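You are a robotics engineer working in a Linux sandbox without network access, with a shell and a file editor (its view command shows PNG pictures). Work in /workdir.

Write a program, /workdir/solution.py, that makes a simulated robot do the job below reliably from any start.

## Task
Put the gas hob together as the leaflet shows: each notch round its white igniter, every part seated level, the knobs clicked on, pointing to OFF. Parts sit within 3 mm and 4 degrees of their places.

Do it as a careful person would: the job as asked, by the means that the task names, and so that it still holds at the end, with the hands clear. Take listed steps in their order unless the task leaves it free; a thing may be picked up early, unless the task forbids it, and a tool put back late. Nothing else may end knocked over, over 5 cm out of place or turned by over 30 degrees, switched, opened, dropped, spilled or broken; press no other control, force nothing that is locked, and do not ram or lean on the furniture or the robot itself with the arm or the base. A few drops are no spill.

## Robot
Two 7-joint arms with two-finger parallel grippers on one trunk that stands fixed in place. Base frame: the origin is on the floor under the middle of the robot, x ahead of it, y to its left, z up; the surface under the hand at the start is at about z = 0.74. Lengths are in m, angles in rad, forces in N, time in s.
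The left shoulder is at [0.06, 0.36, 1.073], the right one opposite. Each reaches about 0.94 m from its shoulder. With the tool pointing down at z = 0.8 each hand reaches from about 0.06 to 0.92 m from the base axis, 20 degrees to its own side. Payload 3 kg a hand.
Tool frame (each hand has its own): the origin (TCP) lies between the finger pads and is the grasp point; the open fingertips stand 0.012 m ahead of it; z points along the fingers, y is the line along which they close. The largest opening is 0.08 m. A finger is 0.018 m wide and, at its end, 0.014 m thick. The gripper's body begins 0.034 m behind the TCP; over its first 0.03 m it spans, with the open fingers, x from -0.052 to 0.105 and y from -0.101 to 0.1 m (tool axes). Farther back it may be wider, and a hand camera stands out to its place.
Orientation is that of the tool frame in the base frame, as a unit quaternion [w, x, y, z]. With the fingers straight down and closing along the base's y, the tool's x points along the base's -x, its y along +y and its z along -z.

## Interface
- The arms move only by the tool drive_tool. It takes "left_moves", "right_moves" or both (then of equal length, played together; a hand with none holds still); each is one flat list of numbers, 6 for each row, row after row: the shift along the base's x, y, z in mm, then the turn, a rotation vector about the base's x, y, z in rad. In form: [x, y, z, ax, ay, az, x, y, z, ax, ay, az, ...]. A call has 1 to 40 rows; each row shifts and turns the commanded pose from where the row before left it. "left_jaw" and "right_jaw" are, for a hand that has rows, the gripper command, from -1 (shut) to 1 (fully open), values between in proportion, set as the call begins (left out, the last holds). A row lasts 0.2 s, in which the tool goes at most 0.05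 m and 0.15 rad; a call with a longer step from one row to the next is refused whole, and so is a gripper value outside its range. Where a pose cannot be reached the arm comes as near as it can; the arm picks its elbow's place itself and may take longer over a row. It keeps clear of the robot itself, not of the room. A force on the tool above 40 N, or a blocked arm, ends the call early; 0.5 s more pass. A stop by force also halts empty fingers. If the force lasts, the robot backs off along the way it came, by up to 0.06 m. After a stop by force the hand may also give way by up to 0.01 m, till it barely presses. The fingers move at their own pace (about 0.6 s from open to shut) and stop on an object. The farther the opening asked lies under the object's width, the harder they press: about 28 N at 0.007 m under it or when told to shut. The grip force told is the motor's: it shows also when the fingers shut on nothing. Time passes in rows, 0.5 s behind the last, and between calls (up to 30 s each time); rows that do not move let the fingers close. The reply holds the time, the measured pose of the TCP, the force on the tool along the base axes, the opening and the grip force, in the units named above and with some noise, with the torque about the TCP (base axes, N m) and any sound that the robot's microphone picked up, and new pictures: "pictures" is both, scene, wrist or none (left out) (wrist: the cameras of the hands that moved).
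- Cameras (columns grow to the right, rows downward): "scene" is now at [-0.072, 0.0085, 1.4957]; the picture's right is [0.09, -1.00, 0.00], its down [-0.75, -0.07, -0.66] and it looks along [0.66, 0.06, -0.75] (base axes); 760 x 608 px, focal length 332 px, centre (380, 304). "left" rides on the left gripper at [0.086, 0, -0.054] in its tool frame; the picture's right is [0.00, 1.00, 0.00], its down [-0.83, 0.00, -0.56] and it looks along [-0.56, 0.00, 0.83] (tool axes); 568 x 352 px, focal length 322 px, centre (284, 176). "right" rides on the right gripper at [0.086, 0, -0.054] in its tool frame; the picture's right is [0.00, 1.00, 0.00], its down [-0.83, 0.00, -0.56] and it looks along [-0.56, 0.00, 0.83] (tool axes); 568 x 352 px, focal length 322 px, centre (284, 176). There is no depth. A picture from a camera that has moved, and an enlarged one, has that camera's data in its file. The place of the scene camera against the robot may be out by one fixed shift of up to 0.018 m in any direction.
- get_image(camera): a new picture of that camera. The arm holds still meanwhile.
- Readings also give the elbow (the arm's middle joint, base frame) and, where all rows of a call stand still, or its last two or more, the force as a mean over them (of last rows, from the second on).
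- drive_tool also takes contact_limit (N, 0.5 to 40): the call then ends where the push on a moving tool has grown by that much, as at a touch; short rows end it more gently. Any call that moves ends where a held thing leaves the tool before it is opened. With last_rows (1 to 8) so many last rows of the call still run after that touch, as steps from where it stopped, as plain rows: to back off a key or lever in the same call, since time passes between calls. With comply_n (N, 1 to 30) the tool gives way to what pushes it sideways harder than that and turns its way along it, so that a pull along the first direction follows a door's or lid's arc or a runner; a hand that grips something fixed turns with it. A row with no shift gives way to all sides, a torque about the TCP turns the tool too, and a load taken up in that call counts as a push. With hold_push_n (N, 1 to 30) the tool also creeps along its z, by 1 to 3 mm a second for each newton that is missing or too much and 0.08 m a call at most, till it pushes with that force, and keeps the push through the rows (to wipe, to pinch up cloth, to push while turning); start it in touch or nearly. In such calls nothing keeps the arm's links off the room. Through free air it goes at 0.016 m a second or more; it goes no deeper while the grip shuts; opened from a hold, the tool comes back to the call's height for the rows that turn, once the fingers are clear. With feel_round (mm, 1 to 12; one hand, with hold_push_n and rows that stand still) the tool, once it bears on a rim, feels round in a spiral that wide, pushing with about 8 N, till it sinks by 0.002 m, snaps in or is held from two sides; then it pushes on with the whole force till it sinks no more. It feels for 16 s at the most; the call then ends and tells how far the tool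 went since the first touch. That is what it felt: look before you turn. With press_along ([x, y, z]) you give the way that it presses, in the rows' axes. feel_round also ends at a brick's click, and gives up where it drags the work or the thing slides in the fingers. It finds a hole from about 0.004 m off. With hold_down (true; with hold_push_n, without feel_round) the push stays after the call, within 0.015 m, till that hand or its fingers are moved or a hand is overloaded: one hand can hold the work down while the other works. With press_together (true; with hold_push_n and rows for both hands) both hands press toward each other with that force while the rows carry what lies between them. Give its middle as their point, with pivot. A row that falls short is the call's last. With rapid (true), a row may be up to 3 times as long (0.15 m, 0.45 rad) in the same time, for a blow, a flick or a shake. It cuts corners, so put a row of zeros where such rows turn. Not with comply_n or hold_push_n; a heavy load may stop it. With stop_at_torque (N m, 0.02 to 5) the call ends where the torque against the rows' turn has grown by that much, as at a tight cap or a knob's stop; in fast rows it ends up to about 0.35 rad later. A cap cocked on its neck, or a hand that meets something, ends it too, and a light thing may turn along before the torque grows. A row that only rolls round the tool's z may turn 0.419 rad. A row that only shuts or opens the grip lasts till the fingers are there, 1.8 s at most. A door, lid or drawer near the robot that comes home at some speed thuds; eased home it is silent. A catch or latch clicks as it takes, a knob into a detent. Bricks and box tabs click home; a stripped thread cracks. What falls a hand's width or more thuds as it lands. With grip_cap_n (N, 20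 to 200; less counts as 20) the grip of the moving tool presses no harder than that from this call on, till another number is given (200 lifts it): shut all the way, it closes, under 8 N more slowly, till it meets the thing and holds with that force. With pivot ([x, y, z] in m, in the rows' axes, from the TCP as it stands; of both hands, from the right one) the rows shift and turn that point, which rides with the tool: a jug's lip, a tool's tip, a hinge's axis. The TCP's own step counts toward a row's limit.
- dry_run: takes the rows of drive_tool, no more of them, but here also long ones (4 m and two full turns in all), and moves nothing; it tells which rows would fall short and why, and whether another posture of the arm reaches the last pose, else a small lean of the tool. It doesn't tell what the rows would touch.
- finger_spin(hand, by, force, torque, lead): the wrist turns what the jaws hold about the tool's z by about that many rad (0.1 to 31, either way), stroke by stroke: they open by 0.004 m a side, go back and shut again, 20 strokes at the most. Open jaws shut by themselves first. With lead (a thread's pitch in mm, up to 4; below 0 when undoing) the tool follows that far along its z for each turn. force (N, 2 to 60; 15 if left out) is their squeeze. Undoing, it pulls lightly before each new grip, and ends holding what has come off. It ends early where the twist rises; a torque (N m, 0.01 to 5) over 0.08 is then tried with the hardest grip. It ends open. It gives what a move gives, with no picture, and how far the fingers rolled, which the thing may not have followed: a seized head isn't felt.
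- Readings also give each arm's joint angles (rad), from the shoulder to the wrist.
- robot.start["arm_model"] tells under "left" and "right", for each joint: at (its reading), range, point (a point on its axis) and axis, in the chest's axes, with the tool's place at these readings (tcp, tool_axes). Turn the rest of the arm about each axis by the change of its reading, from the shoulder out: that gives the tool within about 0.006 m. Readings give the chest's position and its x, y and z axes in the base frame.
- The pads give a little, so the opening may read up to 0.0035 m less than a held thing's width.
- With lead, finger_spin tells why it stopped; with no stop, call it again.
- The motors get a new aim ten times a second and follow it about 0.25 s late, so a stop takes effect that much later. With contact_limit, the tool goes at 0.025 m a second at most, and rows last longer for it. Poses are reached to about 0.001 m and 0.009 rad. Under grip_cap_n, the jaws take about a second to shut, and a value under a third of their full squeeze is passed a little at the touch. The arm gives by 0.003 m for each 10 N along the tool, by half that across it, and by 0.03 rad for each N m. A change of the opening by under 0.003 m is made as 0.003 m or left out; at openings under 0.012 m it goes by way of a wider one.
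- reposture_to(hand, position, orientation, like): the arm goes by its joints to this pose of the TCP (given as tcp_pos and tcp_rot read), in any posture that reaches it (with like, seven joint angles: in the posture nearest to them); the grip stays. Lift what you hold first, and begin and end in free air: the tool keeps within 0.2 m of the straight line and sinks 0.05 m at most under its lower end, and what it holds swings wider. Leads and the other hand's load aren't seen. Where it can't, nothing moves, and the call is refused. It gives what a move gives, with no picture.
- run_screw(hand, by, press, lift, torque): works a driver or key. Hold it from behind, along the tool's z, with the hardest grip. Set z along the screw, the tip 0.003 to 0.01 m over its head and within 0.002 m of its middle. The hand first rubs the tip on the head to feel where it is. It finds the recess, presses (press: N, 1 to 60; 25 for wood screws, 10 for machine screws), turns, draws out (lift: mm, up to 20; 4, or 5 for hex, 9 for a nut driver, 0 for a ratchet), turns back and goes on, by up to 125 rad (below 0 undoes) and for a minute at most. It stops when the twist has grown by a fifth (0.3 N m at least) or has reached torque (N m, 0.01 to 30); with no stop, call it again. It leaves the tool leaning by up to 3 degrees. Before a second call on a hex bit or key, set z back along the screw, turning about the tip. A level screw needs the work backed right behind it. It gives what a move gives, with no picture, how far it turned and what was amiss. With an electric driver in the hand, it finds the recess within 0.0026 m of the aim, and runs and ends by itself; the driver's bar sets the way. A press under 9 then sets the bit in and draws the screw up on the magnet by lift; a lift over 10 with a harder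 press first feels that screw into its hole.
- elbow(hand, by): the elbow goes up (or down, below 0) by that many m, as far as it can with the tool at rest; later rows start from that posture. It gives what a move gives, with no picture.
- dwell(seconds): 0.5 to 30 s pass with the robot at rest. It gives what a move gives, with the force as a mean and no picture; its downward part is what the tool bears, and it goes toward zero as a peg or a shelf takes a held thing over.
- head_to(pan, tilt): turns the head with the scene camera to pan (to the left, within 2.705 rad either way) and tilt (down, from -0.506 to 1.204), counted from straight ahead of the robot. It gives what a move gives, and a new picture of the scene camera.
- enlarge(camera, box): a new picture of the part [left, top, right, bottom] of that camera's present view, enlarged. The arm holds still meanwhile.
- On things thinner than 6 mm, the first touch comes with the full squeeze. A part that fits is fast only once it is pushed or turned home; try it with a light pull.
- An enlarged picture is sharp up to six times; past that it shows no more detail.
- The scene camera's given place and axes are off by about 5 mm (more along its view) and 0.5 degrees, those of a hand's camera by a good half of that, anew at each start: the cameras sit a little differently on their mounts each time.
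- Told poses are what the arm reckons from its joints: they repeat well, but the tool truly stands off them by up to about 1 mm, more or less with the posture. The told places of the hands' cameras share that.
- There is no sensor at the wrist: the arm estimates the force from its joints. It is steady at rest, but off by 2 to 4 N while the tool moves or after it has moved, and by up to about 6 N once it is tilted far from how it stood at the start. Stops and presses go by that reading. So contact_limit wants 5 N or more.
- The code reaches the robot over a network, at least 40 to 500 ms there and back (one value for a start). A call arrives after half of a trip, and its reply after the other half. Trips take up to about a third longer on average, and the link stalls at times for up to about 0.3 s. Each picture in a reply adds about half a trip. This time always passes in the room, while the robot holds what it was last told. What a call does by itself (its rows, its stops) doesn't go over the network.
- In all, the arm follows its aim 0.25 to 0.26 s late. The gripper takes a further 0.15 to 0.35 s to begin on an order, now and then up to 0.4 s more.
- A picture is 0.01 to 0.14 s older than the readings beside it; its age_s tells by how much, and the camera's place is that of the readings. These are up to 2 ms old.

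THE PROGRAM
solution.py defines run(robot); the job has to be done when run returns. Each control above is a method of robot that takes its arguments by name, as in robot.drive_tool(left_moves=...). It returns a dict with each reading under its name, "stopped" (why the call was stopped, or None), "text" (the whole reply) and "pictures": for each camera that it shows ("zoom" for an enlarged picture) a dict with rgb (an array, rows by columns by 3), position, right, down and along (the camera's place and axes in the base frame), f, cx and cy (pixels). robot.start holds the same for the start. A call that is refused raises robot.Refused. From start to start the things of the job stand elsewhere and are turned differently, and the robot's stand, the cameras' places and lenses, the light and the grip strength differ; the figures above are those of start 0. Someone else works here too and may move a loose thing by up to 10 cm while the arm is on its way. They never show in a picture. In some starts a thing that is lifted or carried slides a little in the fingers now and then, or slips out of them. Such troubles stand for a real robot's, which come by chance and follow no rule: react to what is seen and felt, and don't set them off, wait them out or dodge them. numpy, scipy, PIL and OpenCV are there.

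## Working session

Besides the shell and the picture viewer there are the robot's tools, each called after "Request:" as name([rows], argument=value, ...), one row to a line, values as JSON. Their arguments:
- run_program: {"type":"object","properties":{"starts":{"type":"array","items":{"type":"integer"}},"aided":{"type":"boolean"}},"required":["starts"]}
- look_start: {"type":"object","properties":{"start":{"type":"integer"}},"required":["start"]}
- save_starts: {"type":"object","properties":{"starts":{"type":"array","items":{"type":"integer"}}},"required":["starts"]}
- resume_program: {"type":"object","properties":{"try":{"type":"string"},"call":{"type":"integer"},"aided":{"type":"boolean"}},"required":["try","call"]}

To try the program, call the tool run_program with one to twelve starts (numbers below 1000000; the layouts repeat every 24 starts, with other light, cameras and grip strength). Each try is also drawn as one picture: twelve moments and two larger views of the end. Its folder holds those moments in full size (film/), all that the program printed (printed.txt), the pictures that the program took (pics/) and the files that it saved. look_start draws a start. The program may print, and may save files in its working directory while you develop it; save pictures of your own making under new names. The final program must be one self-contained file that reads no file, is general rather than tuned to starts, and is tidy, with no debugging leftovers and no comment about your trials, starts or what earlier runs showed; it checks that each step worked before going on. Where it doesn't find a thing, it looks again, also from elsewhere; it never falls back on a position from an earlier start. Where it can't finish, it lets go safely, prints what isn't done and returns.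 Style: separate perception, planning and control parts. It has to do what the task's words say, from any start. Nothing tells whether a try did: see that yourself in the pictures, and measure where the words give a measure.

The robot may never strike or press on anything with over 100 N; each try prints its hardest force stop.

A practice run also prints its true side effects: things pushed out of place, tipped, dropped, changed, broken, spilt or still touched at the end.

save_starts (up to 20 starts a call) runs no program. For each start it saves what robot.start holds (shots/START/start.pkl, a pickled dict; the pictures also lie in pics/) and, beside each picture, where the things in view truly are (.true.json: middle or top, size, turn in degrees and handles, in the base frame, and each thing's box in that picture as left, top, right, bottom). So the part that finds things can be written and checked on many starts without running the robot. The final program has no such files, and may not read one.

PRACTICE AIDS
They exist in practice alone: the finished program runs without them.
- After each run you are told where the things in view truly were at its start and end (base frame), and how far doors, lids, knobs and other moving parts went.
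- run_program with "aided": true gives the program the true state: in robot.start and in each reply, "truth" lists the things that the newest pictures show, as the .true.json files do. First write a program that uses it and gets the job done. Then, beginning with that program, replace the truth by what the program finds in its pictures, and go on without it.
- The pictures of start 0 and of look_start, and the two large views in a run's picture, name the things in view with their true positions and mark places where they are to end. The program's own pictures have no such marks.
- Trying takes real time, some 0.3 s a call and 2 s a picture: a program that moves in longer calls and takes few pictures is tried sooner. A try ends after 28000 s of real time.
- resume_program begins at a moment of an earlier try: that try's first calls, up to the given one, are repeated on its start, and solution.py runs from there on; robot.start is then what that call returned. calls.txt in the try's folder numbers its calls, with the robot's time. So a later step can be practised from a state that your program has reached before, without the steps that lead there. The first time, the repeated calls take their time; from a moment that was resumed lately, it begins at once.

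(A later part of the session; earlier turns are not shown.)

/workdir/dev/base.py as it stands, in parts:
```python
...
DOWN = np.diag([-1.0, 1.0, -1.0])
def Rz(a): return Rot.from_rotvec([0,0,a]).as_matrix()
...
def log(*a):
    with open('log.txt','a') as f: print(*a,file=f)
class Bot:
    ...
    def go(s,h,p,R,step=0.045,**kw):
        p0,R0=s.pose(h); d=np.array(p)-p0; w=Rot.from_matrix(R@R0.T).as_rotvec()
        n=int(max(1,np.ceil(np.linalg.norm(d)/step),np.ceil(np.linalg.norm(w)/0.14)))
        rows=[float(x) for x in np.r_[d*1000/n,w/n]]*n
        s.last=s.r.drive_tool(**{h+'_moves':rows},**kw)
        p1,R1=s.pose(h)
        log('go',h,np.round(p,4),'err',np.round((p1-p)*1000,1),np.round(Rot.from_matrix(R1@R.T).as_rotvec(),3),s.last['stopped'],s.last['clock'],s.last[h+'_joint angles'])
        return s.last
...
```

View /tmp/a.png

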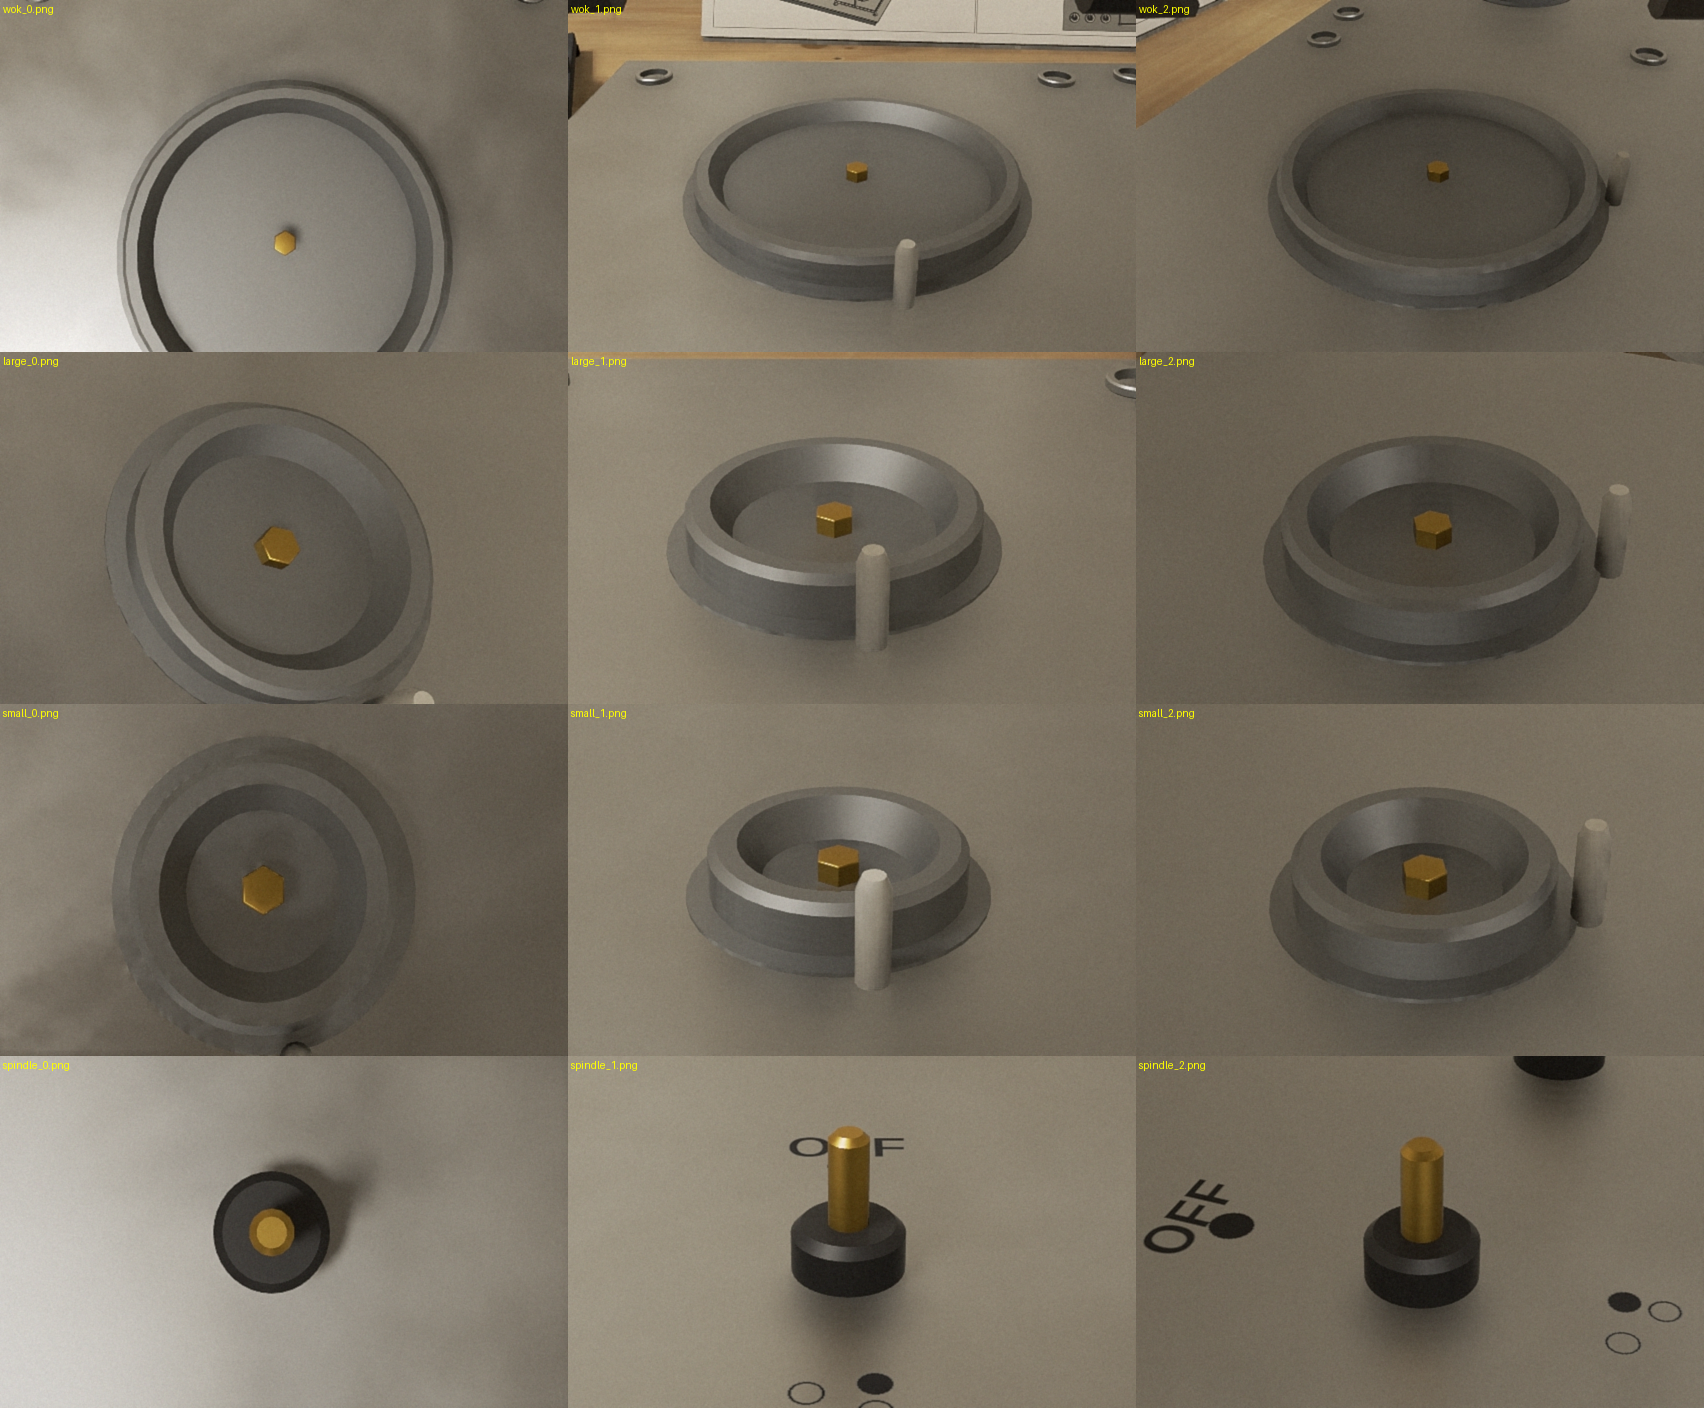

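View /tmp/b.png

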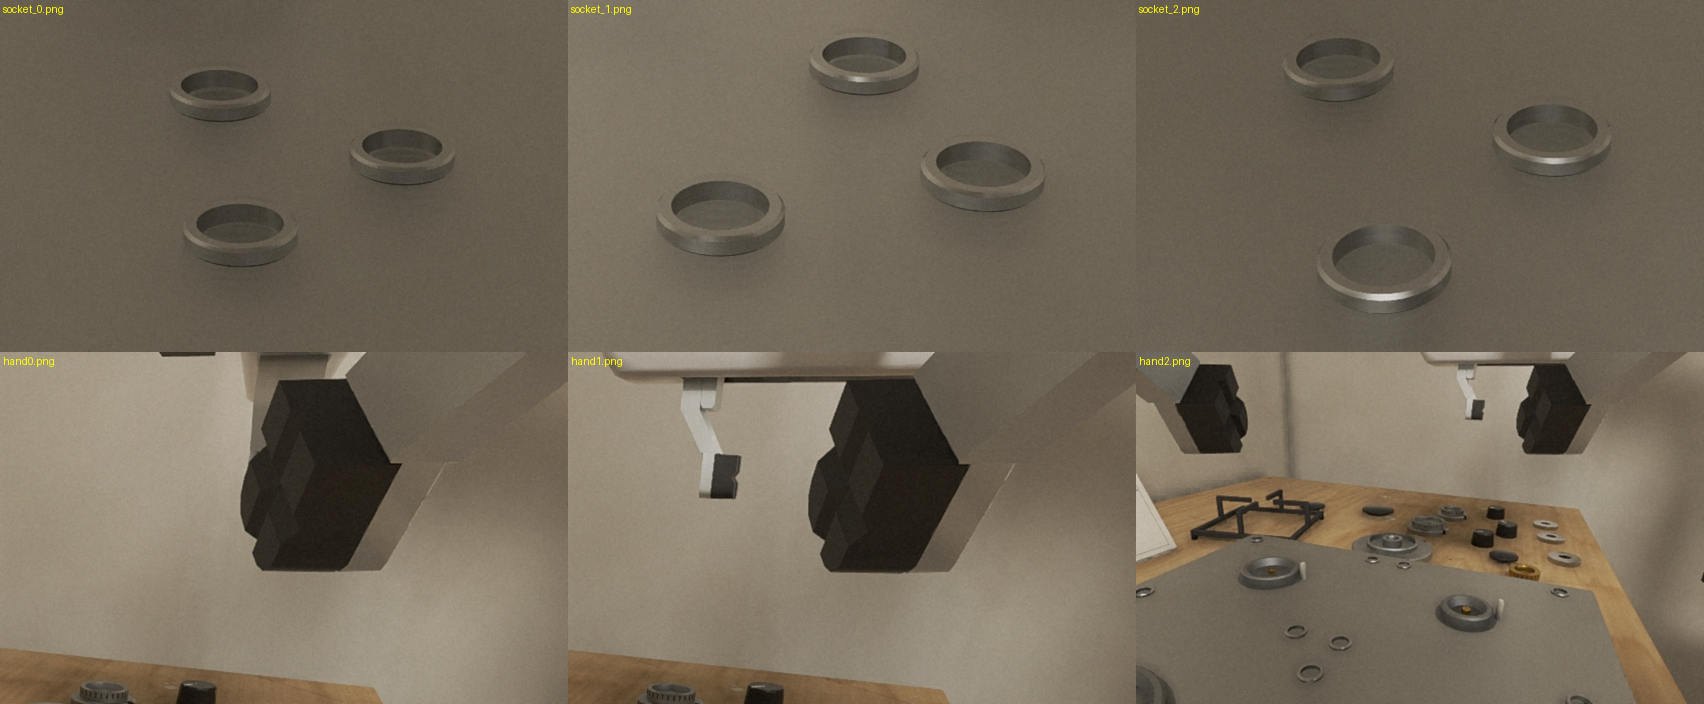

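```bash
cd /workdir; cat > dev/geo.py <<'E'
import json,glob,numpy as np,cv2
from scipy.spatial.transform import Rotation as Rot
from scipy.optimize import least_squares
np.set_printoptions(precision=4,suppress=True,linewidth=200)
class V:
    def __init__(s,path,cal=None):
        j=json.load(open(path[:-4]+'.json')); s.img=cv2.imread(path); s.path=path
        M=np.array([j['right'],j['down'],j['along']]).T; u,_,vt=np.linalg.svd(M)
        s.R0=u@vt; s.p0=np.array(j['position']); s.f0=j['f']; s.c=np.array([j['cx'],j['cy']])
        s.set(np.zeros(7) if cal is None else cal)
    def set(s,cal):
        s.R=s.R0@Rot.from_rotvec(cal[3:6]).as_matrix(); s.p=s.p0+s.R0@cal[:3]; s.f=s.f0*(1+(cal[6] if len(cal)>6 else 0)); return s
    def proj(s,P):
        d=(np.asarray(P)-s.p)@s.R
        return s.c-0.5+s.f*d[...,:2]/d[...,2:]
    def hit(s,uv,z):
        uv=np.asarray(uv,float); d=np.concatenate([(uv-s.c+0.5)/s.f,np.ones(uv.shape[:-1]+(1,))],-1)@s.R.T
        return s.p+d*((z-s.p[2])/d[...,2:])
    def top(s,c,half,z,res):
        g=np.arange(-half,half,res); X,Y=np.meshgrid(c[0]-g,c[1]-g,indexing='ij')
        uv=s.proj(np.stack([X,Y,X*0+z],-1)).astype(np.float32)
        return cv2.remap(s.img,uv[...,0],uv[...,1],cv2.INTER_CUBIC)
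E
cat > /tmp/t1.py <<'E'
import sys; sys.path.insert(0,'/workdir/dev')
from geo import *
v=V('/workdir/runs/006_start0/pics/003_left.png')
im=v.top([0.62,0.11],0.26,0.775,0.0005)
for k in range(0,1040,100):
    cv2.putText(im,'%.2f'%(0.88-k*0.0005),(0,k+5),0,0.4,(0,255,255)); cv2.putText(im,'%.2f'%(0.37-k*0.0005),(k-12,10),0,0.4,(0,255,255))
cv2.imwrite('/tmp/a.png',im)
E
python3 /tmp/t1.py; cat runs/006_start0/pics/026_zoom.json; echo; cat runs/006_start0/pics/025_left.json
```

```text
{"position": [0.7118, 0.2028, 0.9804], "right": [0.0029, 1.0, -0.0001], "down": [0.9547, -0.0028, 0.2975], "along": [0.2974, -0.001, -0.9547], "f": 560.4, "cx": 287.5, "cy": 306.7, "age_s": 0.052}
{"position": [0.7118, 0.2028, 0.9804], "right": [0.0029, 1.0, -0.0001], "down": [0.9547, -0.0028, 0.2974], "along": [0.2974, -0.001, -0.9547], "f": 321.7, "cx": 284.0, "cy": 176.0, "age_s": 0.047}
```

View /tmp/a.png

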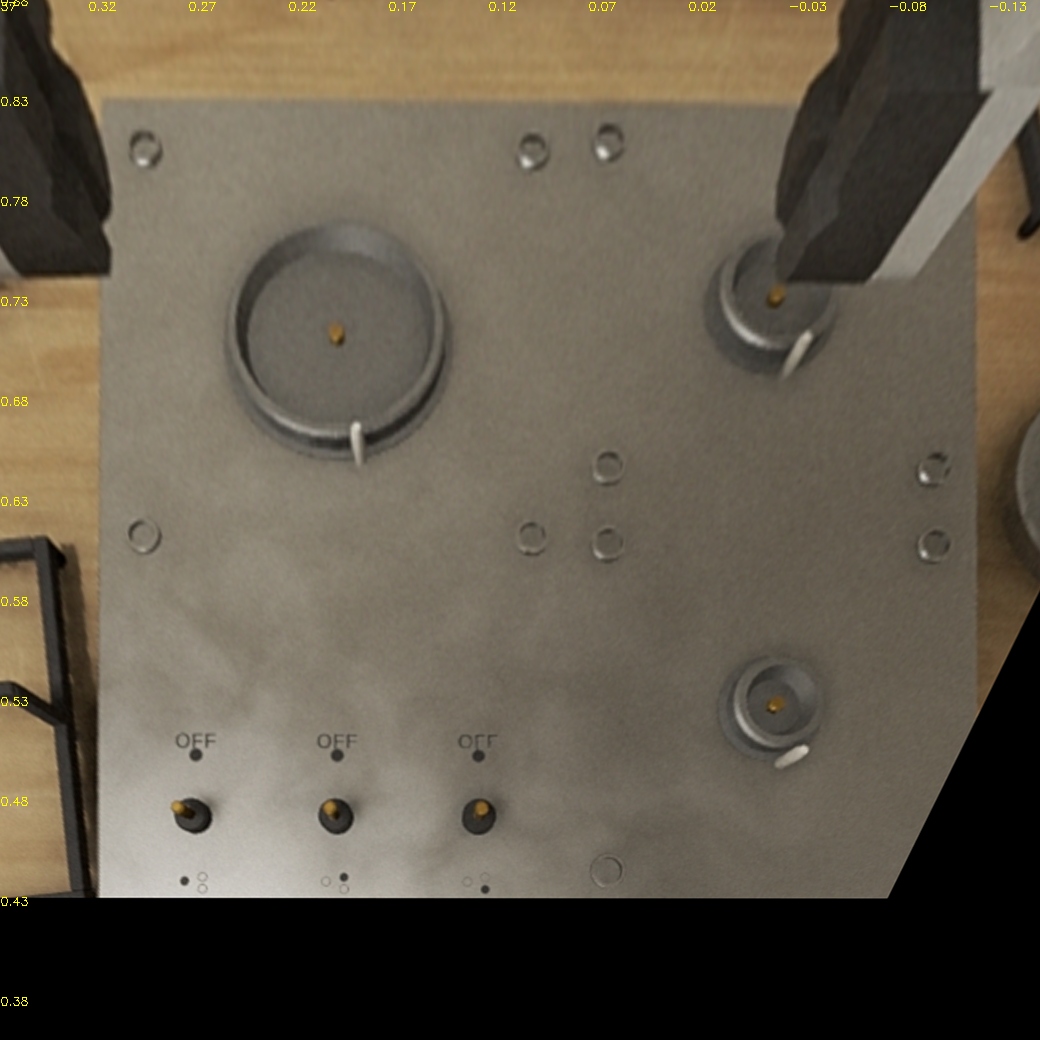

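```bash
cd /workdir; cat > dev/ba0.py <<'E'
from geo import *
D='/workdir/runs/006_start0/pics/'
pts=np.array([[0.5025,0.2725,.775],[0.5023,0.2018,.775],[0.5022,0.131,.775],[0.4397,0.278,.775],[0.4415,0.1983,.775],[0.4355,0.1277,.775],[0.7135,0.2025,.775],[0.732,-0.018,.775],[0.528,-0.0168,.775]])
rad=[.003]*3+[.002]*3+[.0035]*3
v0=V(D+'003_left.png'); pts=np.array([v0.hit(v0.proj(p),0.770+(0.003 if i>5 else 0)) for i,p in enumerate(pts)])
def blob(v,P,r,brass):
    uv=v.proj(P); z=((P-v.p)@v.R)[2]; rp=r*v.f/z
    if z<0: return
    w=int(rp+0.006*v.f/z)+2; x,y=np.round(uv).astype(int); H,W=v.img.shape[:2]
    if x<w or y<w or x+w>=W or y+w>=H: return
    s=v.img[y-w:y+w+1,x-w:x+w+1].astype(float)
    if brass:
        g=(s[...,2]-s[...,0])/(s.sum(-1)/3+10); g-=np.median(g); 
        if g.max()<0.3: return
        g=np.clip(g/g.max()/0.8,0,1)
    else:
        g=s.mean(-1); g=np.median(g)-g
        if g.max()<15: return
        g=np.clip(g/g.max()/0.9,0,1)
    n,lab,st,c=cv2.connectedComponentsWithStats((g>0.55).astype(np.uint8))
    a0=np.pi*rp**2*abs((v.p-P)[2])/np.linalg.norm(v.p-P)
    ok=[k for k in range(1,n) if 0.5*a0<st[k,4]<2.2*a0]
    if not ok: return
    k=min(ok,key=lambda k:np.hypot(*(c[k]-w)))
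    m=cv2.dilate((lab==k).astype(np.uint8),np.ones((3,3),np.uint8))*g
    Y,X=np.mgrid[-w:w+1,-w:w+1]
    return np.array([x+(m*X).sum()/m.sum(),y+(m*Y).sum()/m.sum()])
import pickle
out={}
for h in('left','right'):
    views=[V(f) for f in sorted(glob.glob(D+f'*_{h}.png'))]
    if h=='left': views+=[V(f) for f in sorted(glob.glob(D+'0[2-7]*_zoom.png'))]
    cal=np.zeros(7); P=pts.copy()
    for it in range(3):
        obs=[(i,k,b) for i,v in enumerate(views) for k in range(9) if (b:=blob(v.set(cal),P[k],rad[k],k>5)) is not None]
        def res(x,free_f=0):
            c=x[:7].copy(); c[6]*=free_f
            for v in views: v.set(c)
            Q=x[7:].reshape(-1,3)
            return np.r_[np.concatenate([(views[i].proj(Q[k])-b)/views[i].f*np.linalg.norm(Q[k]-views[i].p)*1000 for i,k,b in obs]),x[:3]*30,x[3:7]*10]
        r=least_squares(res,np.r_[cal,P.ravel()],loss='soft_l1',f_scale=0.2)
        cal=r.x[:7]; P=r.x[7:].reshape(-1,3)
    r2=least_squares(res,r.x,loss='soft_l1',f_scale=0.2,args=(1,))
    print(h,len(obs),cal*1000,'free f',r2.x[:7]*1000); print(P)
    e=res(r.x)[:-7].reshape(-1,2)
    if h=='left':
      for i,v in enumerate(views):
        m=[j for j,o in enumerate(obs) if o[0]==i]
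        if m: print(v.path[-12:],len(m),np.median(e[m],0).round(2),e[m].std(0).round(2))
    print('rms',np.median(abs(e)))
    out[h]=cal
pickle.dump(out,open('/workdir/dev/cal0.pkl','wb'))
E
cd dev; python3 ba0.py
```

```text
left 125 [ 1.2072  0.9706 -3.5463 -1.302   0.0327 -3.7131  0.    ] free f [ 1.3226  0.9772 -4.9631 -1.4717 -0.3507 -3.3747  5.0388]
[[ 0.5019  0.2722  0.7804]
 [ 0.5013  0.2022  0.7809]
 [ 0.5012  0.1321  0.7805]
 [ 0.4384  0.2776  0.7811]
 [ 0.4405  0.1987  0.7807]
 [ 0.4348  0.1286  0.7805]
 [ 0.7054  0.2021  0.7848]
 [ 0.7255 -0.0132  0.7845]
 [ 0.5251 -0.0132  0.7848]]
000_left.png 6 [-0.08 -0.1 ] [0.15 0.61]
003_left.png 8 [0.09 0.14] [0.14 0.34]
006_left.png 7 [-0.13  0.36] [0.23 0.25]
008_left.png 9 [ 0.67 -0.09] [0.18 0.23]
011_left.png 8 [-0.18 -0.2 ] [0.37 0.3 ]
014_left.png 7 [0.02 0.02] [0.09 0.1 ]
017_left.png 7 [-0.47 -0.08] [0.4 0.3]
020_left.png 9 [-0.    0.01] [0.38 0.18]
022_left.png 4 [ 0.49 -1.05] [0.21 0.7 ]
025_left.png 1 [-0.09  0.87] [0. 0.]
029_left.png 1 [ 0.3  -0.32] [0. 0.]
033_left.png 1 [-0.05  0.12] [0. 0.]
036_left.png 1 [0.03 0.09] [0. 0.]
040_left.png 1 [ 0.1  -0.53] [0. 0.]
044_left.png 1 [-0.17  0.04] [0. 0.]
048_left.png 2 [-0.37 -0.96] [0.12 1.  ]
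051_left.png 4 [ 0.93 -0.17] [0.4  0.37]
055_left.png 1 [-0.58 -0.09] [0. 0.]
059_left.png 5 [-0.11 -1.35] [0.11 0.73]
063_left.png 6 [0.91 0.13] [0.14 0.08]
066_left.png 7 [0.11 0.16] [0.42 0.21]
070_left.png 7 [-0.12  0.3 ] [0.29 0.35]
074_left.png 3 [ 0.39 -0.27] [0.45 0.79]
077_left.png 3 [-0.    0.01] [0.05 0.25]
102_left.png 2 [0.13 0.55] [0.05 0.27]
106_left.png 2 [0.06 0.46] [0.14 0.14]
026_zoom.png 1 [-0.05  0.85] [0. 0.]
030_zoom.png 1 [ 0.33 -0.24] [0. 0.]
034_zoom.png 1 [-0.02  0.18] [0. 0.]
038_zoom.png 1 [-0.    0.13] [0. 0.]
042_zoom.png 1 [ 0.15 -0.34] [0. 0.]
045_zoom.png 1 [-0.1   0.12] [0. 0.]
049_zoom.png 1 [-0.18 -0.06] [0. 0.]
053_zoom.png 1 [0.82 0.  ] [0. 0.]
056_zoom.png 1 [-0.5   0.07] [0. 0.]
064_zoom.png 1 [-5.6  -2.77] [0. 0.]
068_zoom.png 2 [-1.06  0.11] [0.77 0.05]
rms 0.18118183544612085
right 62 [ 1.6468 -2.4419 -4.7554 -4.0373 -6.3521 -0.2693  0.    ] free f [ 1.4726 -2.5652 -6.6831 -4.716  -5.7539 -0.5117  6.2412]
[[ 0.5014  0.2701  0.781 ]
 [ 0.5002  0.2001  0.7813]
 [ 0.5005  0.1312  0.7794]
 [ 0.4377  0.276   0.7805]
 [ 0.4396  0.1974  0.7805]
 [ 0.4337  0.1277  0.7803]
 [ 0.7043  0.2007  0.7843]
 [ 0.7242 -0.0145  0.7835]
 [ 0.5236 -0.0139  0.7844]]
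rms 0.13063276812965746
```

```bash
cd /workdir/dev; cat > rz.py <<'E'
from geo import *
import pickle,sys
from scipy import ndimage as ndi
cal=pickle.load(open('cal0.pkl','rb'))
def grads(v,s=0.8):
    g=cv2.GaussianBlur(v.img.astype(np.float32),(0,0),s)
    return cv2.Sobel(g,-1,1,0)/8,cv2.Sobel(g,-1,0,1)/8
def cs(v,G,C,r,z,n=120):
    a=np.linspace(0,2*np.pi,n,endpoint=False); r=np.ravel(r)[:,None]; z=np.ravel(z)[:,None]
    f=lambda a: v.proj(np.stack([C[0]+r*np.cos(a),C[1]+r*np.sin(a),C[2]+z+0*a],-1))
    uv=f(a); t=f(a+1e-3)-uv; t/=np.linalg.norm(t,axis=-1,keepdims=True); uv=uv.astype(np.float32)
    gx,gy=[cv2.remap(g,uv[...,0],uv[...,1],cv2.INTER_LINEAR) for g in G]
    gn=np.linalg.norm(gx*t[...,1:]-gy*t[...,:1],axis=-1); gt=np.linalg.norm(gx*t[...,:1]+gy*t[...,1:],axis=-1)
    d=np.maximum(gn-3*gt,0)
    return d/(d+2.5)
def peaks(v,C,Rmax,H,rmin=0.002,top=14):
    G=grads(v)
    r,z=np.meshgrid(np.arange(rmin,Rmax+0.002,0.00015),np.arange(-0.002,H+0.003,0.00015),indexing='ij')
    side=np.cross(np.array(C)-v.p,[0,0,1]); side/=np.linalg.norm(side)
    best=None
    def M(C): return np.concatenate([cs(v,G,C,a,b).mean(1) for a,b in zip(np.array_split(r.ravel(),8),np.array_split(z.ravel(),8))]).reshape(r.shape)
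    for d in np.arange(-0.0018,0.0019,0.0003):
        m=M(C+side*d); s=np.sort(m[ndi.maximum_filter(m,7)==m])[-4:].sum()
        if best is None or s>best[0]: best=(s,d,m)
    d0=best[1]
    for d in (d0-0.0001,d0+0.0001):
        m=M(C+side*d); s=np.sort(m[ndi.maximum_filter(m,7)==m])[-4:].sum()
        if s>best[0]: best=(s,d,m)
    m=best[2]; C=C+side*best[1]
    k=np.argwhere((ndi.maximum_filter(m,7)==m)&(m>0.12)); k=sorted(k,key=lambda i:-m[tuple(i)])[:top]
    print(' side',round(best[1]*1000,1),' '.join('(%.1f,%.1f:%.2f)'%(r[tuple(i)]*1000,z[tuple(i)]*1000,m[tuple(i)]) for i in sorted(k,key=lambda i:-r[tuple(i)])))
    return C
if __name__=='__main__':
    T=json.load(open('../shots/0/pics/000_scene.true.json'))['things']+[dict(name='knob',centre=[0.538,-0.331,0.751],size=[0.038,0.038,0.023])]
    zs=sorted(glob.glob('../runs/005_start0/pics/*_zoom.png'))[7:]
    T=[o for k,o in enumerate(T) if k not in(10,11,14)]
    for k,o in enumerate(T):
        if 'pan' in o['name']: continue
        h='left' if o['centre'][1]>0 else 'right'
        print(o['name'],o['size'],zs[2*k+1][-12:])
        peaks(V(zs[2*k+1],cal[h]),np.array(o['centre'][:2]+[0.74]),o['size'][0]/2,o['size'][2],top=10)
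    D='../runs/006_start0/pics/'
    for n,C,R,H,fs in [('wok',[0.7054,0.2021,0.7805],0.06,0.012,['030','034']),('large',[0.7255,-0.0132,0.7805],0.034,0.012,['042','045']),('small',[0.5251,-0.0132,0.7805],0.028,0.012,['053','056']),('spindle',[0.471,0.2022,0.7805],0.009,0.028,['064','068'])]:
        print(n)
        for f in fs: peaks(V(D+f+'_zoom.png',cal['left']),np.array(C),R,H,rmin=0.0015,top=8)
E
time python3 rz.py
```

```text
wok burner base [0.124, 0.122, 0.024] 019_zoom.png
 side -0.6 (62.1,9.5:0.74) (59.9,10.7:0.63) (38.9,17.0:0.65) (37.5,18.8:0.49) (35.4,18.8:0.79) (14.9,22.9:0.86) (14.7,10.6:0.39) (12.9,21.7:0.44) (12.5,24.1:0.53) (10.1,22.9:0.72)
brass flame ring [0.108, 0.108, 0.016] 024_zoom.png
 side -1.9 (55.8,2.0:0.33) (53.6,16.1:0.64) (47.6,12.5:0.35) (46.5,18.8:0.33) (45.8,18.8:0.33) (41.4,16.3:0.55) (40.7,16.1:0.56) (38.6,17.3:0.32) (32.4,4.3:0.36) (24.8,7.7:0.36)
black ring cap [0.112, 0.112, 0.011] 029_zoom.png
 side -1.9 (57.0,2.2:0.43) (56.6,8.9:0.66) (54.9,0.4:0.47) (54.0,10.6:0.65) (38.1,-2.0:0.45) (37.4,10.6:0.56) (35.1,9.1:0.64) (35.1,-0.2:0.51) (33.8,0.7:0.43) (26.0,4.3:0.48)
brass inner crown [0.038, 0.038, 0.019] 034_zoom.png
 side -0.2 (18.9,17.6:0.79) (18.9,6.5:0.40) (17.7,5.8:0.33) (16.2,16.3:0.30) (15.8,19.0:0.39) (14.6,15.5:0.29) (12.8,17.6:0.75) (12.8,14.6:0.32) (9.9,16.1:0.32) (7.4,-1.3:0.34)
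wok burner cap [0.042, 0.042, 0.012] 039_zoom.png
 side -0.6 (21.2,4.7:0.30) (21.0,8.3:0.64) (20.6,4.3:0.30) (19.7,9.4:0.45) (18.5,6.7:0.23) (12.6,12.8:0.23) (11.3,13.4:0.22) (10.1,13.9:0.21) (8.7,14.5:0.21) (8.0,14.6:0.22)
large burner crown [0.076, 0.075, 0.02] 044_zoom.png
 side -0.3 (38.0,7.1:0.53) (35.9,8.5:0.40) (29.9,18.7:0.80) (27.9,17.5:0.41) (27.6,19.7:0.40) (26.9,17.0:0.40) (25.8,18.7:0.61) (24.6,16.0:0.30) (24.2,19.4:0.28) (7.1,11.6:0.66)
large burner cap [0.068, 0.068, 0.012] 049_zoom.png
 side -0.6 (35.7,6.1:0.24) (34.5,8.8:0.52) (33.5,9.4:0.41) (33.3,8.2:0.37) (33.3,4.7:0.25) (32.1,7.4:0.27) (31.1,10.6:0.35) (31.1,6.8:0.24) (28.4,11.8:0.27) (26.9,12.4:0.24)
small burner crown [0.062, 0.061, 0.02] 054_zoom.png
 side -0.5 (30.9,7.1:0.53) (29.1,8.8:0.38) (23.0,18.7:0.78) (20.9,17.6:0.35) (20.7,19.7:0.39) (19.8,17.0:0.36) (18.8,18.7:0.61) (18.0,16.1:0.29) (17.6,17.9:0.34) (7.1,11.5:0.40)
small burner cap [0.054, 0.054, 0.012] 059_zoom.png
 side -1.2 (28.8,5.8:0.20) (27.5,8.5:0.49) (26.6,8.2:0.40) (26.1,4.3:0.25) (25.8,9.4:0.36) (24.9,9.8:0.34) (23.9,6.5:0.24) (21.9,11.2:0.25) (19.7,12.2:0.21) (19.1,12.4:0.21)
knob bezel [0.046, 0.046, 0.008] 064_zoom.png
 side -1.0 (24.6,0.4:0.25) (23.1,4.9:0.67) (23.1,-1.7:0.40) (22.2,5.8:0.68) (9.2,5.9:0.84) (9.0,-2.0:0.31) (5.6,1.6:0.30) (3.9,10.9:0.23) (3.5,-0.4:0.22) (2.9,-1.0:0.22)
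coffee pot ring [0.082, 0.082, 0.012] 079_zoom.png
 side -1.9 (41.1,11.2:0.65) (40.2,11.6:0.67) (39.3,10.1:0.49) (37.8,12.8:0.43) (36.0,11.6:0.64) (27.9,3.8:0.30) (20.3,0.1:0.30) (18.6,-0.8:0.33) (17.6,-0.2:0.33) (3.5,14.2:0.28)
knob [0.038, 0.038, 0.023] 084_zoom.png
 side -0.6 (20.9,0.2:0.28) (18.9,-0.8:0.46) (18.9,20.5:0.27) (17.7,-1.7:0.37) (17.4,19.7:0.28) (15.9,21.8:0.67) (13.4,23.0:0.27) (11.9,23.6:0.24) (9.2,24.7:0.19) (6.5,25.6:0.22)
wok
 side 0.3 (57.4,-0.1:0.44) (53.2,8.6:0.61) (51.6,9.7:0.57) (48.0,9.7:0.64) (45.6,1.6:0.42) (43.8,3.1:0.48) (3.6,2.6:0.48) (3.0,6.2:0.57)
 side -0.1 (57.3,-0.7:0.37) (53.2,7.9:0.60) (51.6,9.2:0.54) (49.2,10.6:0.40) (48.0,9.2:0.49) (44.1,2.2:0.32) (3.6,2.2:0.42) (3.3,5.6:0.52)
large
 side 0.2 (33.4,-0.1:0.37) (29.4,8.3:0.63) (28.5,7.3:0.44) (27.7,9.7:0.63) (24.1,9.7:0.58) (20.2,2.3:0.40) (3.6,2.5:0.38) (3.3,6.5:0.53)
 side -0.1 (33.4,-0.7:0.36) (33.3,-0.1:0.35) (29.2,7.7:0.62) (27.6,8.9:0.49) (25.5,10.4:0.38) (24.1,9.1:0.53) (20.1,2.0:0.38) (3.6,5.8:0.46)
small
 side 0.7 (26.4,-0.2:0.41) (22.3,8.3:0.58) (21.4,7.3:0.42) (20.5,9.5:0.66) (17.1,9.5:0.65) (13.3,2.3:0.39) (3.6,6.2:0.54) (3.4,2.5:0.38)
 side -0.7 (26.2,-0.4:0.37) (26.1,0.2:0.36) (22.2,8.0:0.67) (20.7,9.4:0.52) (18.6,10.7:0.40) (17.1,9.4:0.63) (13.0,2.3:0.35) (3.6,6.2:0.47)
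spindle
 side 0.8 (8.5,5.2:0.62) (8.4,-0.8:0.50) (6.9,6.7:0.51) (3.1,6.7:0.32) (2.8,20.0:0.50) (2.4,1.1:0.31) (1.9,19.4:0.42) (1.8,21.2:0.52)
 side 0.8 (8.4,5.2:0.64) (8.1,-1.1:0.50) (6.9,6.7:0.54) (3.0,20.3:0.49) (3.0,6.8:0.40) (1.9,21.4:0.44) (1.8,0.2:0.34) (1.5,5.6:0.28)
real	2m32.898s
user	2m31.066s
sys	0m8.643s
```

```bash
cd /workdir
cat > /tmp/t2.py <<'E'
import sys; sys.path.insert(0,'/workdir/dev')
from geo import *
import pickle
cal=pickle.load(open('/workdir/dev/cal0.pkl','rb'))
zs=sorted(glob.glob('/workdir/runs/005_start0/pics/*_zoom.png'))[7:]
ims=[]
for f,c,yaw in [(zs[20],[0.518,0.449],6),(zs[22],[0.844,0.451],21)]:
    v=V(f,cal['left']); row=[]
    for z in (0.795,0.757):
        im=v.top(c,0.15,z,0.0003); im=cv2.warpAffine(im,cv2.getRotationMatrix2D((500,500),-yaw,1),(1000,1000))[133:867,133:867]
        row.append(im)
        g=im.mean(-1); d=(g<np.median(g)*0.55)
        def runs(l): 
            e=np.flatnonzero(np.diff(l.astype(int))); return ((e+0.5-367)*0.3).round(1)
        print(z,'mid row',runs(d[367]),'mid col',runs(d[:,367]),'row-50',runs(d[200]),'col-50',runs(d[:,200]))
E
python3 /tmp/t2.py
cat dev/base.py > solution.py; cat >> solution.py <<'E'
def run(robot):
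    b=Bot(robot)
    T=robot.start['truth']
    b.go('right',[0.5,-0.45,1.05],DOWN)
    def test(h,k,off,z,width,yaw=0,opening=None):
        o=T[k]; R=Rz(yaw)@DOWN; P=np.r_[o['centre'][:2],0.74+z]+Rz(yaw)@np.r_[off,0]
        op=opening or min(0.08,width+0.016)
        b.go(h,np.r_[P[:2],0.87],R,**{h+'_jaw':op/0.04-1})
        b.go(h,P+[0,0,0.02],R)
        b.go(h,P,R,step=0.01)
        f0=robot.dwell(seconds=0.5)[h+'_force']
        b.last=r=robot.drive_tool(**{h+'_moves':[0]*6,h+'_jaw':-1})
        log(o['name'],'open',r[h+'_opening'],r[h+'_finger_force'],r[h+'_force'],f0)
        r=b.go(h,P+[0,0,0.05],R,step=0.01)
        r=robot.dwell(seconds=3); log('  held',r[h+'_opening'],r[h+'_force'],r[h+'_wrist_torque'],r[h+'_tcp_pos'],r[h+'_tcp_rot'])
        r=robot.get_image(camera=h); cv2.imwrite(f'held{k}.png',r['pictures'][h]['rgb'][::-1,::-1,::-1])
        log('  ',[t for t in r['truth'] if t['name']==o['name']])
        b.go(h,P+[0,0,0.0005],R,step=0.01)
        b.last=robot.drive_tool(**{h+'_moves':[0]*6,h+'_jaw':op/0.04-1})
        b.go(h,np.r_[P[:2],0.87],R)
    test('left',12,[-0.04,0],0.055,0.007,np.radians(6))
    test('left',13,[-0.032,0],0.055,0.007,np.radians(21))
    test('left',1,[0,0.047],0.021,0.014)
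    test('left',2,[0,0.0455],0.016,0.021)
    test('left',15,[0,0.0385],0.016,0.005,opening=0.016)
    test('right',0,[0,0],0.026,0.030,opening=0.04)
    test('right',5,[0,0],0.024,0.060)
    test('right',6,[0,0],0.015,0.068)
    test('right',3,[0,0],0.022,0.038,yaw=-0.9)
    test('right',9,[0,0],0.014,0.046)
    T.append(dict(name='control knob',centre=[0.538,-0.331]))
    test('right',16,[0,0],0.02,0.037)
E
```

```text
0.795 mid row [-100.6  -99.1  -96.4  -95.6  -95.2  -94.   -93.4  -91.6  -89.2  -88.   -86.2  -84.8  -84.4  -79.6  -77.8  -77.2  -72.1  -64.6  -63.8  -60.8  -59.6  -56.8  -55.6  -52.4  -49.   -48.4  -47.6  -47.2
  -46.9  -43.6  -43.   -36.2  -35.2  -32.2   27.4   31.    31.6   62.    62.6   96.1] mid col [-96.8 -29.6  30.4] row-50 [-89.8 -86.6 -84.8 -76.   -5.6   0.2  77.   85.6] col-50 [-86.2 -85.4 -84.1 -81.4 -80.8 -78.8  -2.2  -1.    2.6   3.4  50.2]
0.757 mid row [-109.6 -104.  -102.8 -102.4 -101.6  -99.8  -98.   -96.1  -95.8  -87.8  -84.1  -83.8  -82.6  -73.4  -72.4  -68.2  -68.   -64.4  -63.2  -59.2  -57.4  -56.2  -55.6  -54.4  -54.2  -49.   -48.4  -40.9
  -40.   -36.4   31.4  109.6] mid col [-33.4  34.6  62.6  62.8] row-50 [-101.8 -100.   -96.4  -86.2   -5.8    0.8   87.4   97. ] col-50 [-98.  -96.8 -94.  -89.8  -2.6   0.8   2.    4.   58. ]
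0.795 mid row [-86.6 -22.6  16.6  80.8] mid col [-83.  -19.6  20.8  86.2 104.8] row-50 [-80.6 -65.6  -6.8   1.   11.8  18.4  53.2  66.1] col-50 [-60.8 -50.8  -3.2   5.6  77.2]
0.757 mid row [-88.4 -69.8  71.8  85.6] mid col [-110.   -34.4    9.4   35.2   35.6   78.8   79.4   84.8  104. ] row-50 [-86.8 -70.6  -1.3   6.4  71.8  82. ] col-50 [-84.4 -73.  -18.2  -8.2  74.6]
```

Request:
run_program(starts=[0], aided=true)

```text
start 0: the program ran to its end; ended at 234 s after 122 calls; force stops 8, the hardest at 119 N; side effects: hob wok base is still touched; picture: runs/007_start0/film.png
truly, at the start (base frame, m): wok burner base middle [0.664, -0.23, 0.752], turned -58.0 degrees; brass flame ring middle [0.781, 0.656, 0.748], turned -101.0 degrees; black ring cap middle [0.636, 0.69, 0.745], turned -100.0 degrees; brass inner crown middle [0.474, -0.2, 0.749], turned -64.0 degrees; wok burner cap middle [0.502, -0.269, 0.746], turned -93.0 degrees; large burner crown middle [0.64, -0.365, 0.75], turned -128.0 degrees; large burner cap middle [0.764, -0.434, 0.746], turned -95.0 degrees; small burner crown middle [0.615, -0.474, 0.75], turned -120.0 degrees; small burner cap middle [0.901, -0.4, 0.746], turned -93.0 degrees; knob bezel middle [0.416, -0.306, 0.744], turned -108.0 degrees; knob bezel middle [0.429, -0.408, 0.744], turned -94.0 degrees; knob bezel middle [0.434, -0.491, 0.744], turned -108.0 degrees; large pan support middle [0.518, 0.449, 0.768], turned -84.0 degrees; small pan support middle [0.844, 0.451, 0.768], turned -69.0 degrees; small pan support middle [0.909, -0.244, 0.768], turned -78.0 degrees; coffee pot ring middle [0.483, 0.642, 0.746], turned -89.0 degrees
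truly, at the end (base frame, m): wok burner base middle [0.533, -0.331, 0.856], turned -74.0 degrees; brass flame ring middle [0.781, 0.655, 0.748], turned -101.0 degrees; black ring cap middle [0.636, 0.69, 0.745], turned -100.0 degrees; brass inner crown middle [0.474, -0.2, 0.749], turned -65.0 degrees; wok burner cap middle [0.502, -0.269, 0.746], turned -93.0 degrees; large burner cap middle [0.765, -0.434, 0.746], turned -95.0 degrees; small burner crown middle [0.615, -0.474, 0.75], turned -120.0 degrees; knob bezel middle [0.416, -0.306, 0.744], turned -108.0 degrees; knob bezel middle [0.429, -0.408, 0.744], turned -94.0 degrees; knob bezel middle [0.434, -0.491, 0.744], turned -108.0 degrees; large pan support middle [0.516, 0.448, 0.768], turned -84.0 degrees; small pan support middle [0.843, 0.45, 0.768], turned -69.0 degrees; small pan support middle [0.909, -0.244, 0.768], turned -78.0 degrees; coffee pot ring middle [0.483, 0.641, 0.746], turned -86.0 degrees; control knob middle [0.54, -0.332, 0.751], turned -79.0 degrees; control knob middle [0.501, -0.402, 0.751], turned -131.0 degrees
```

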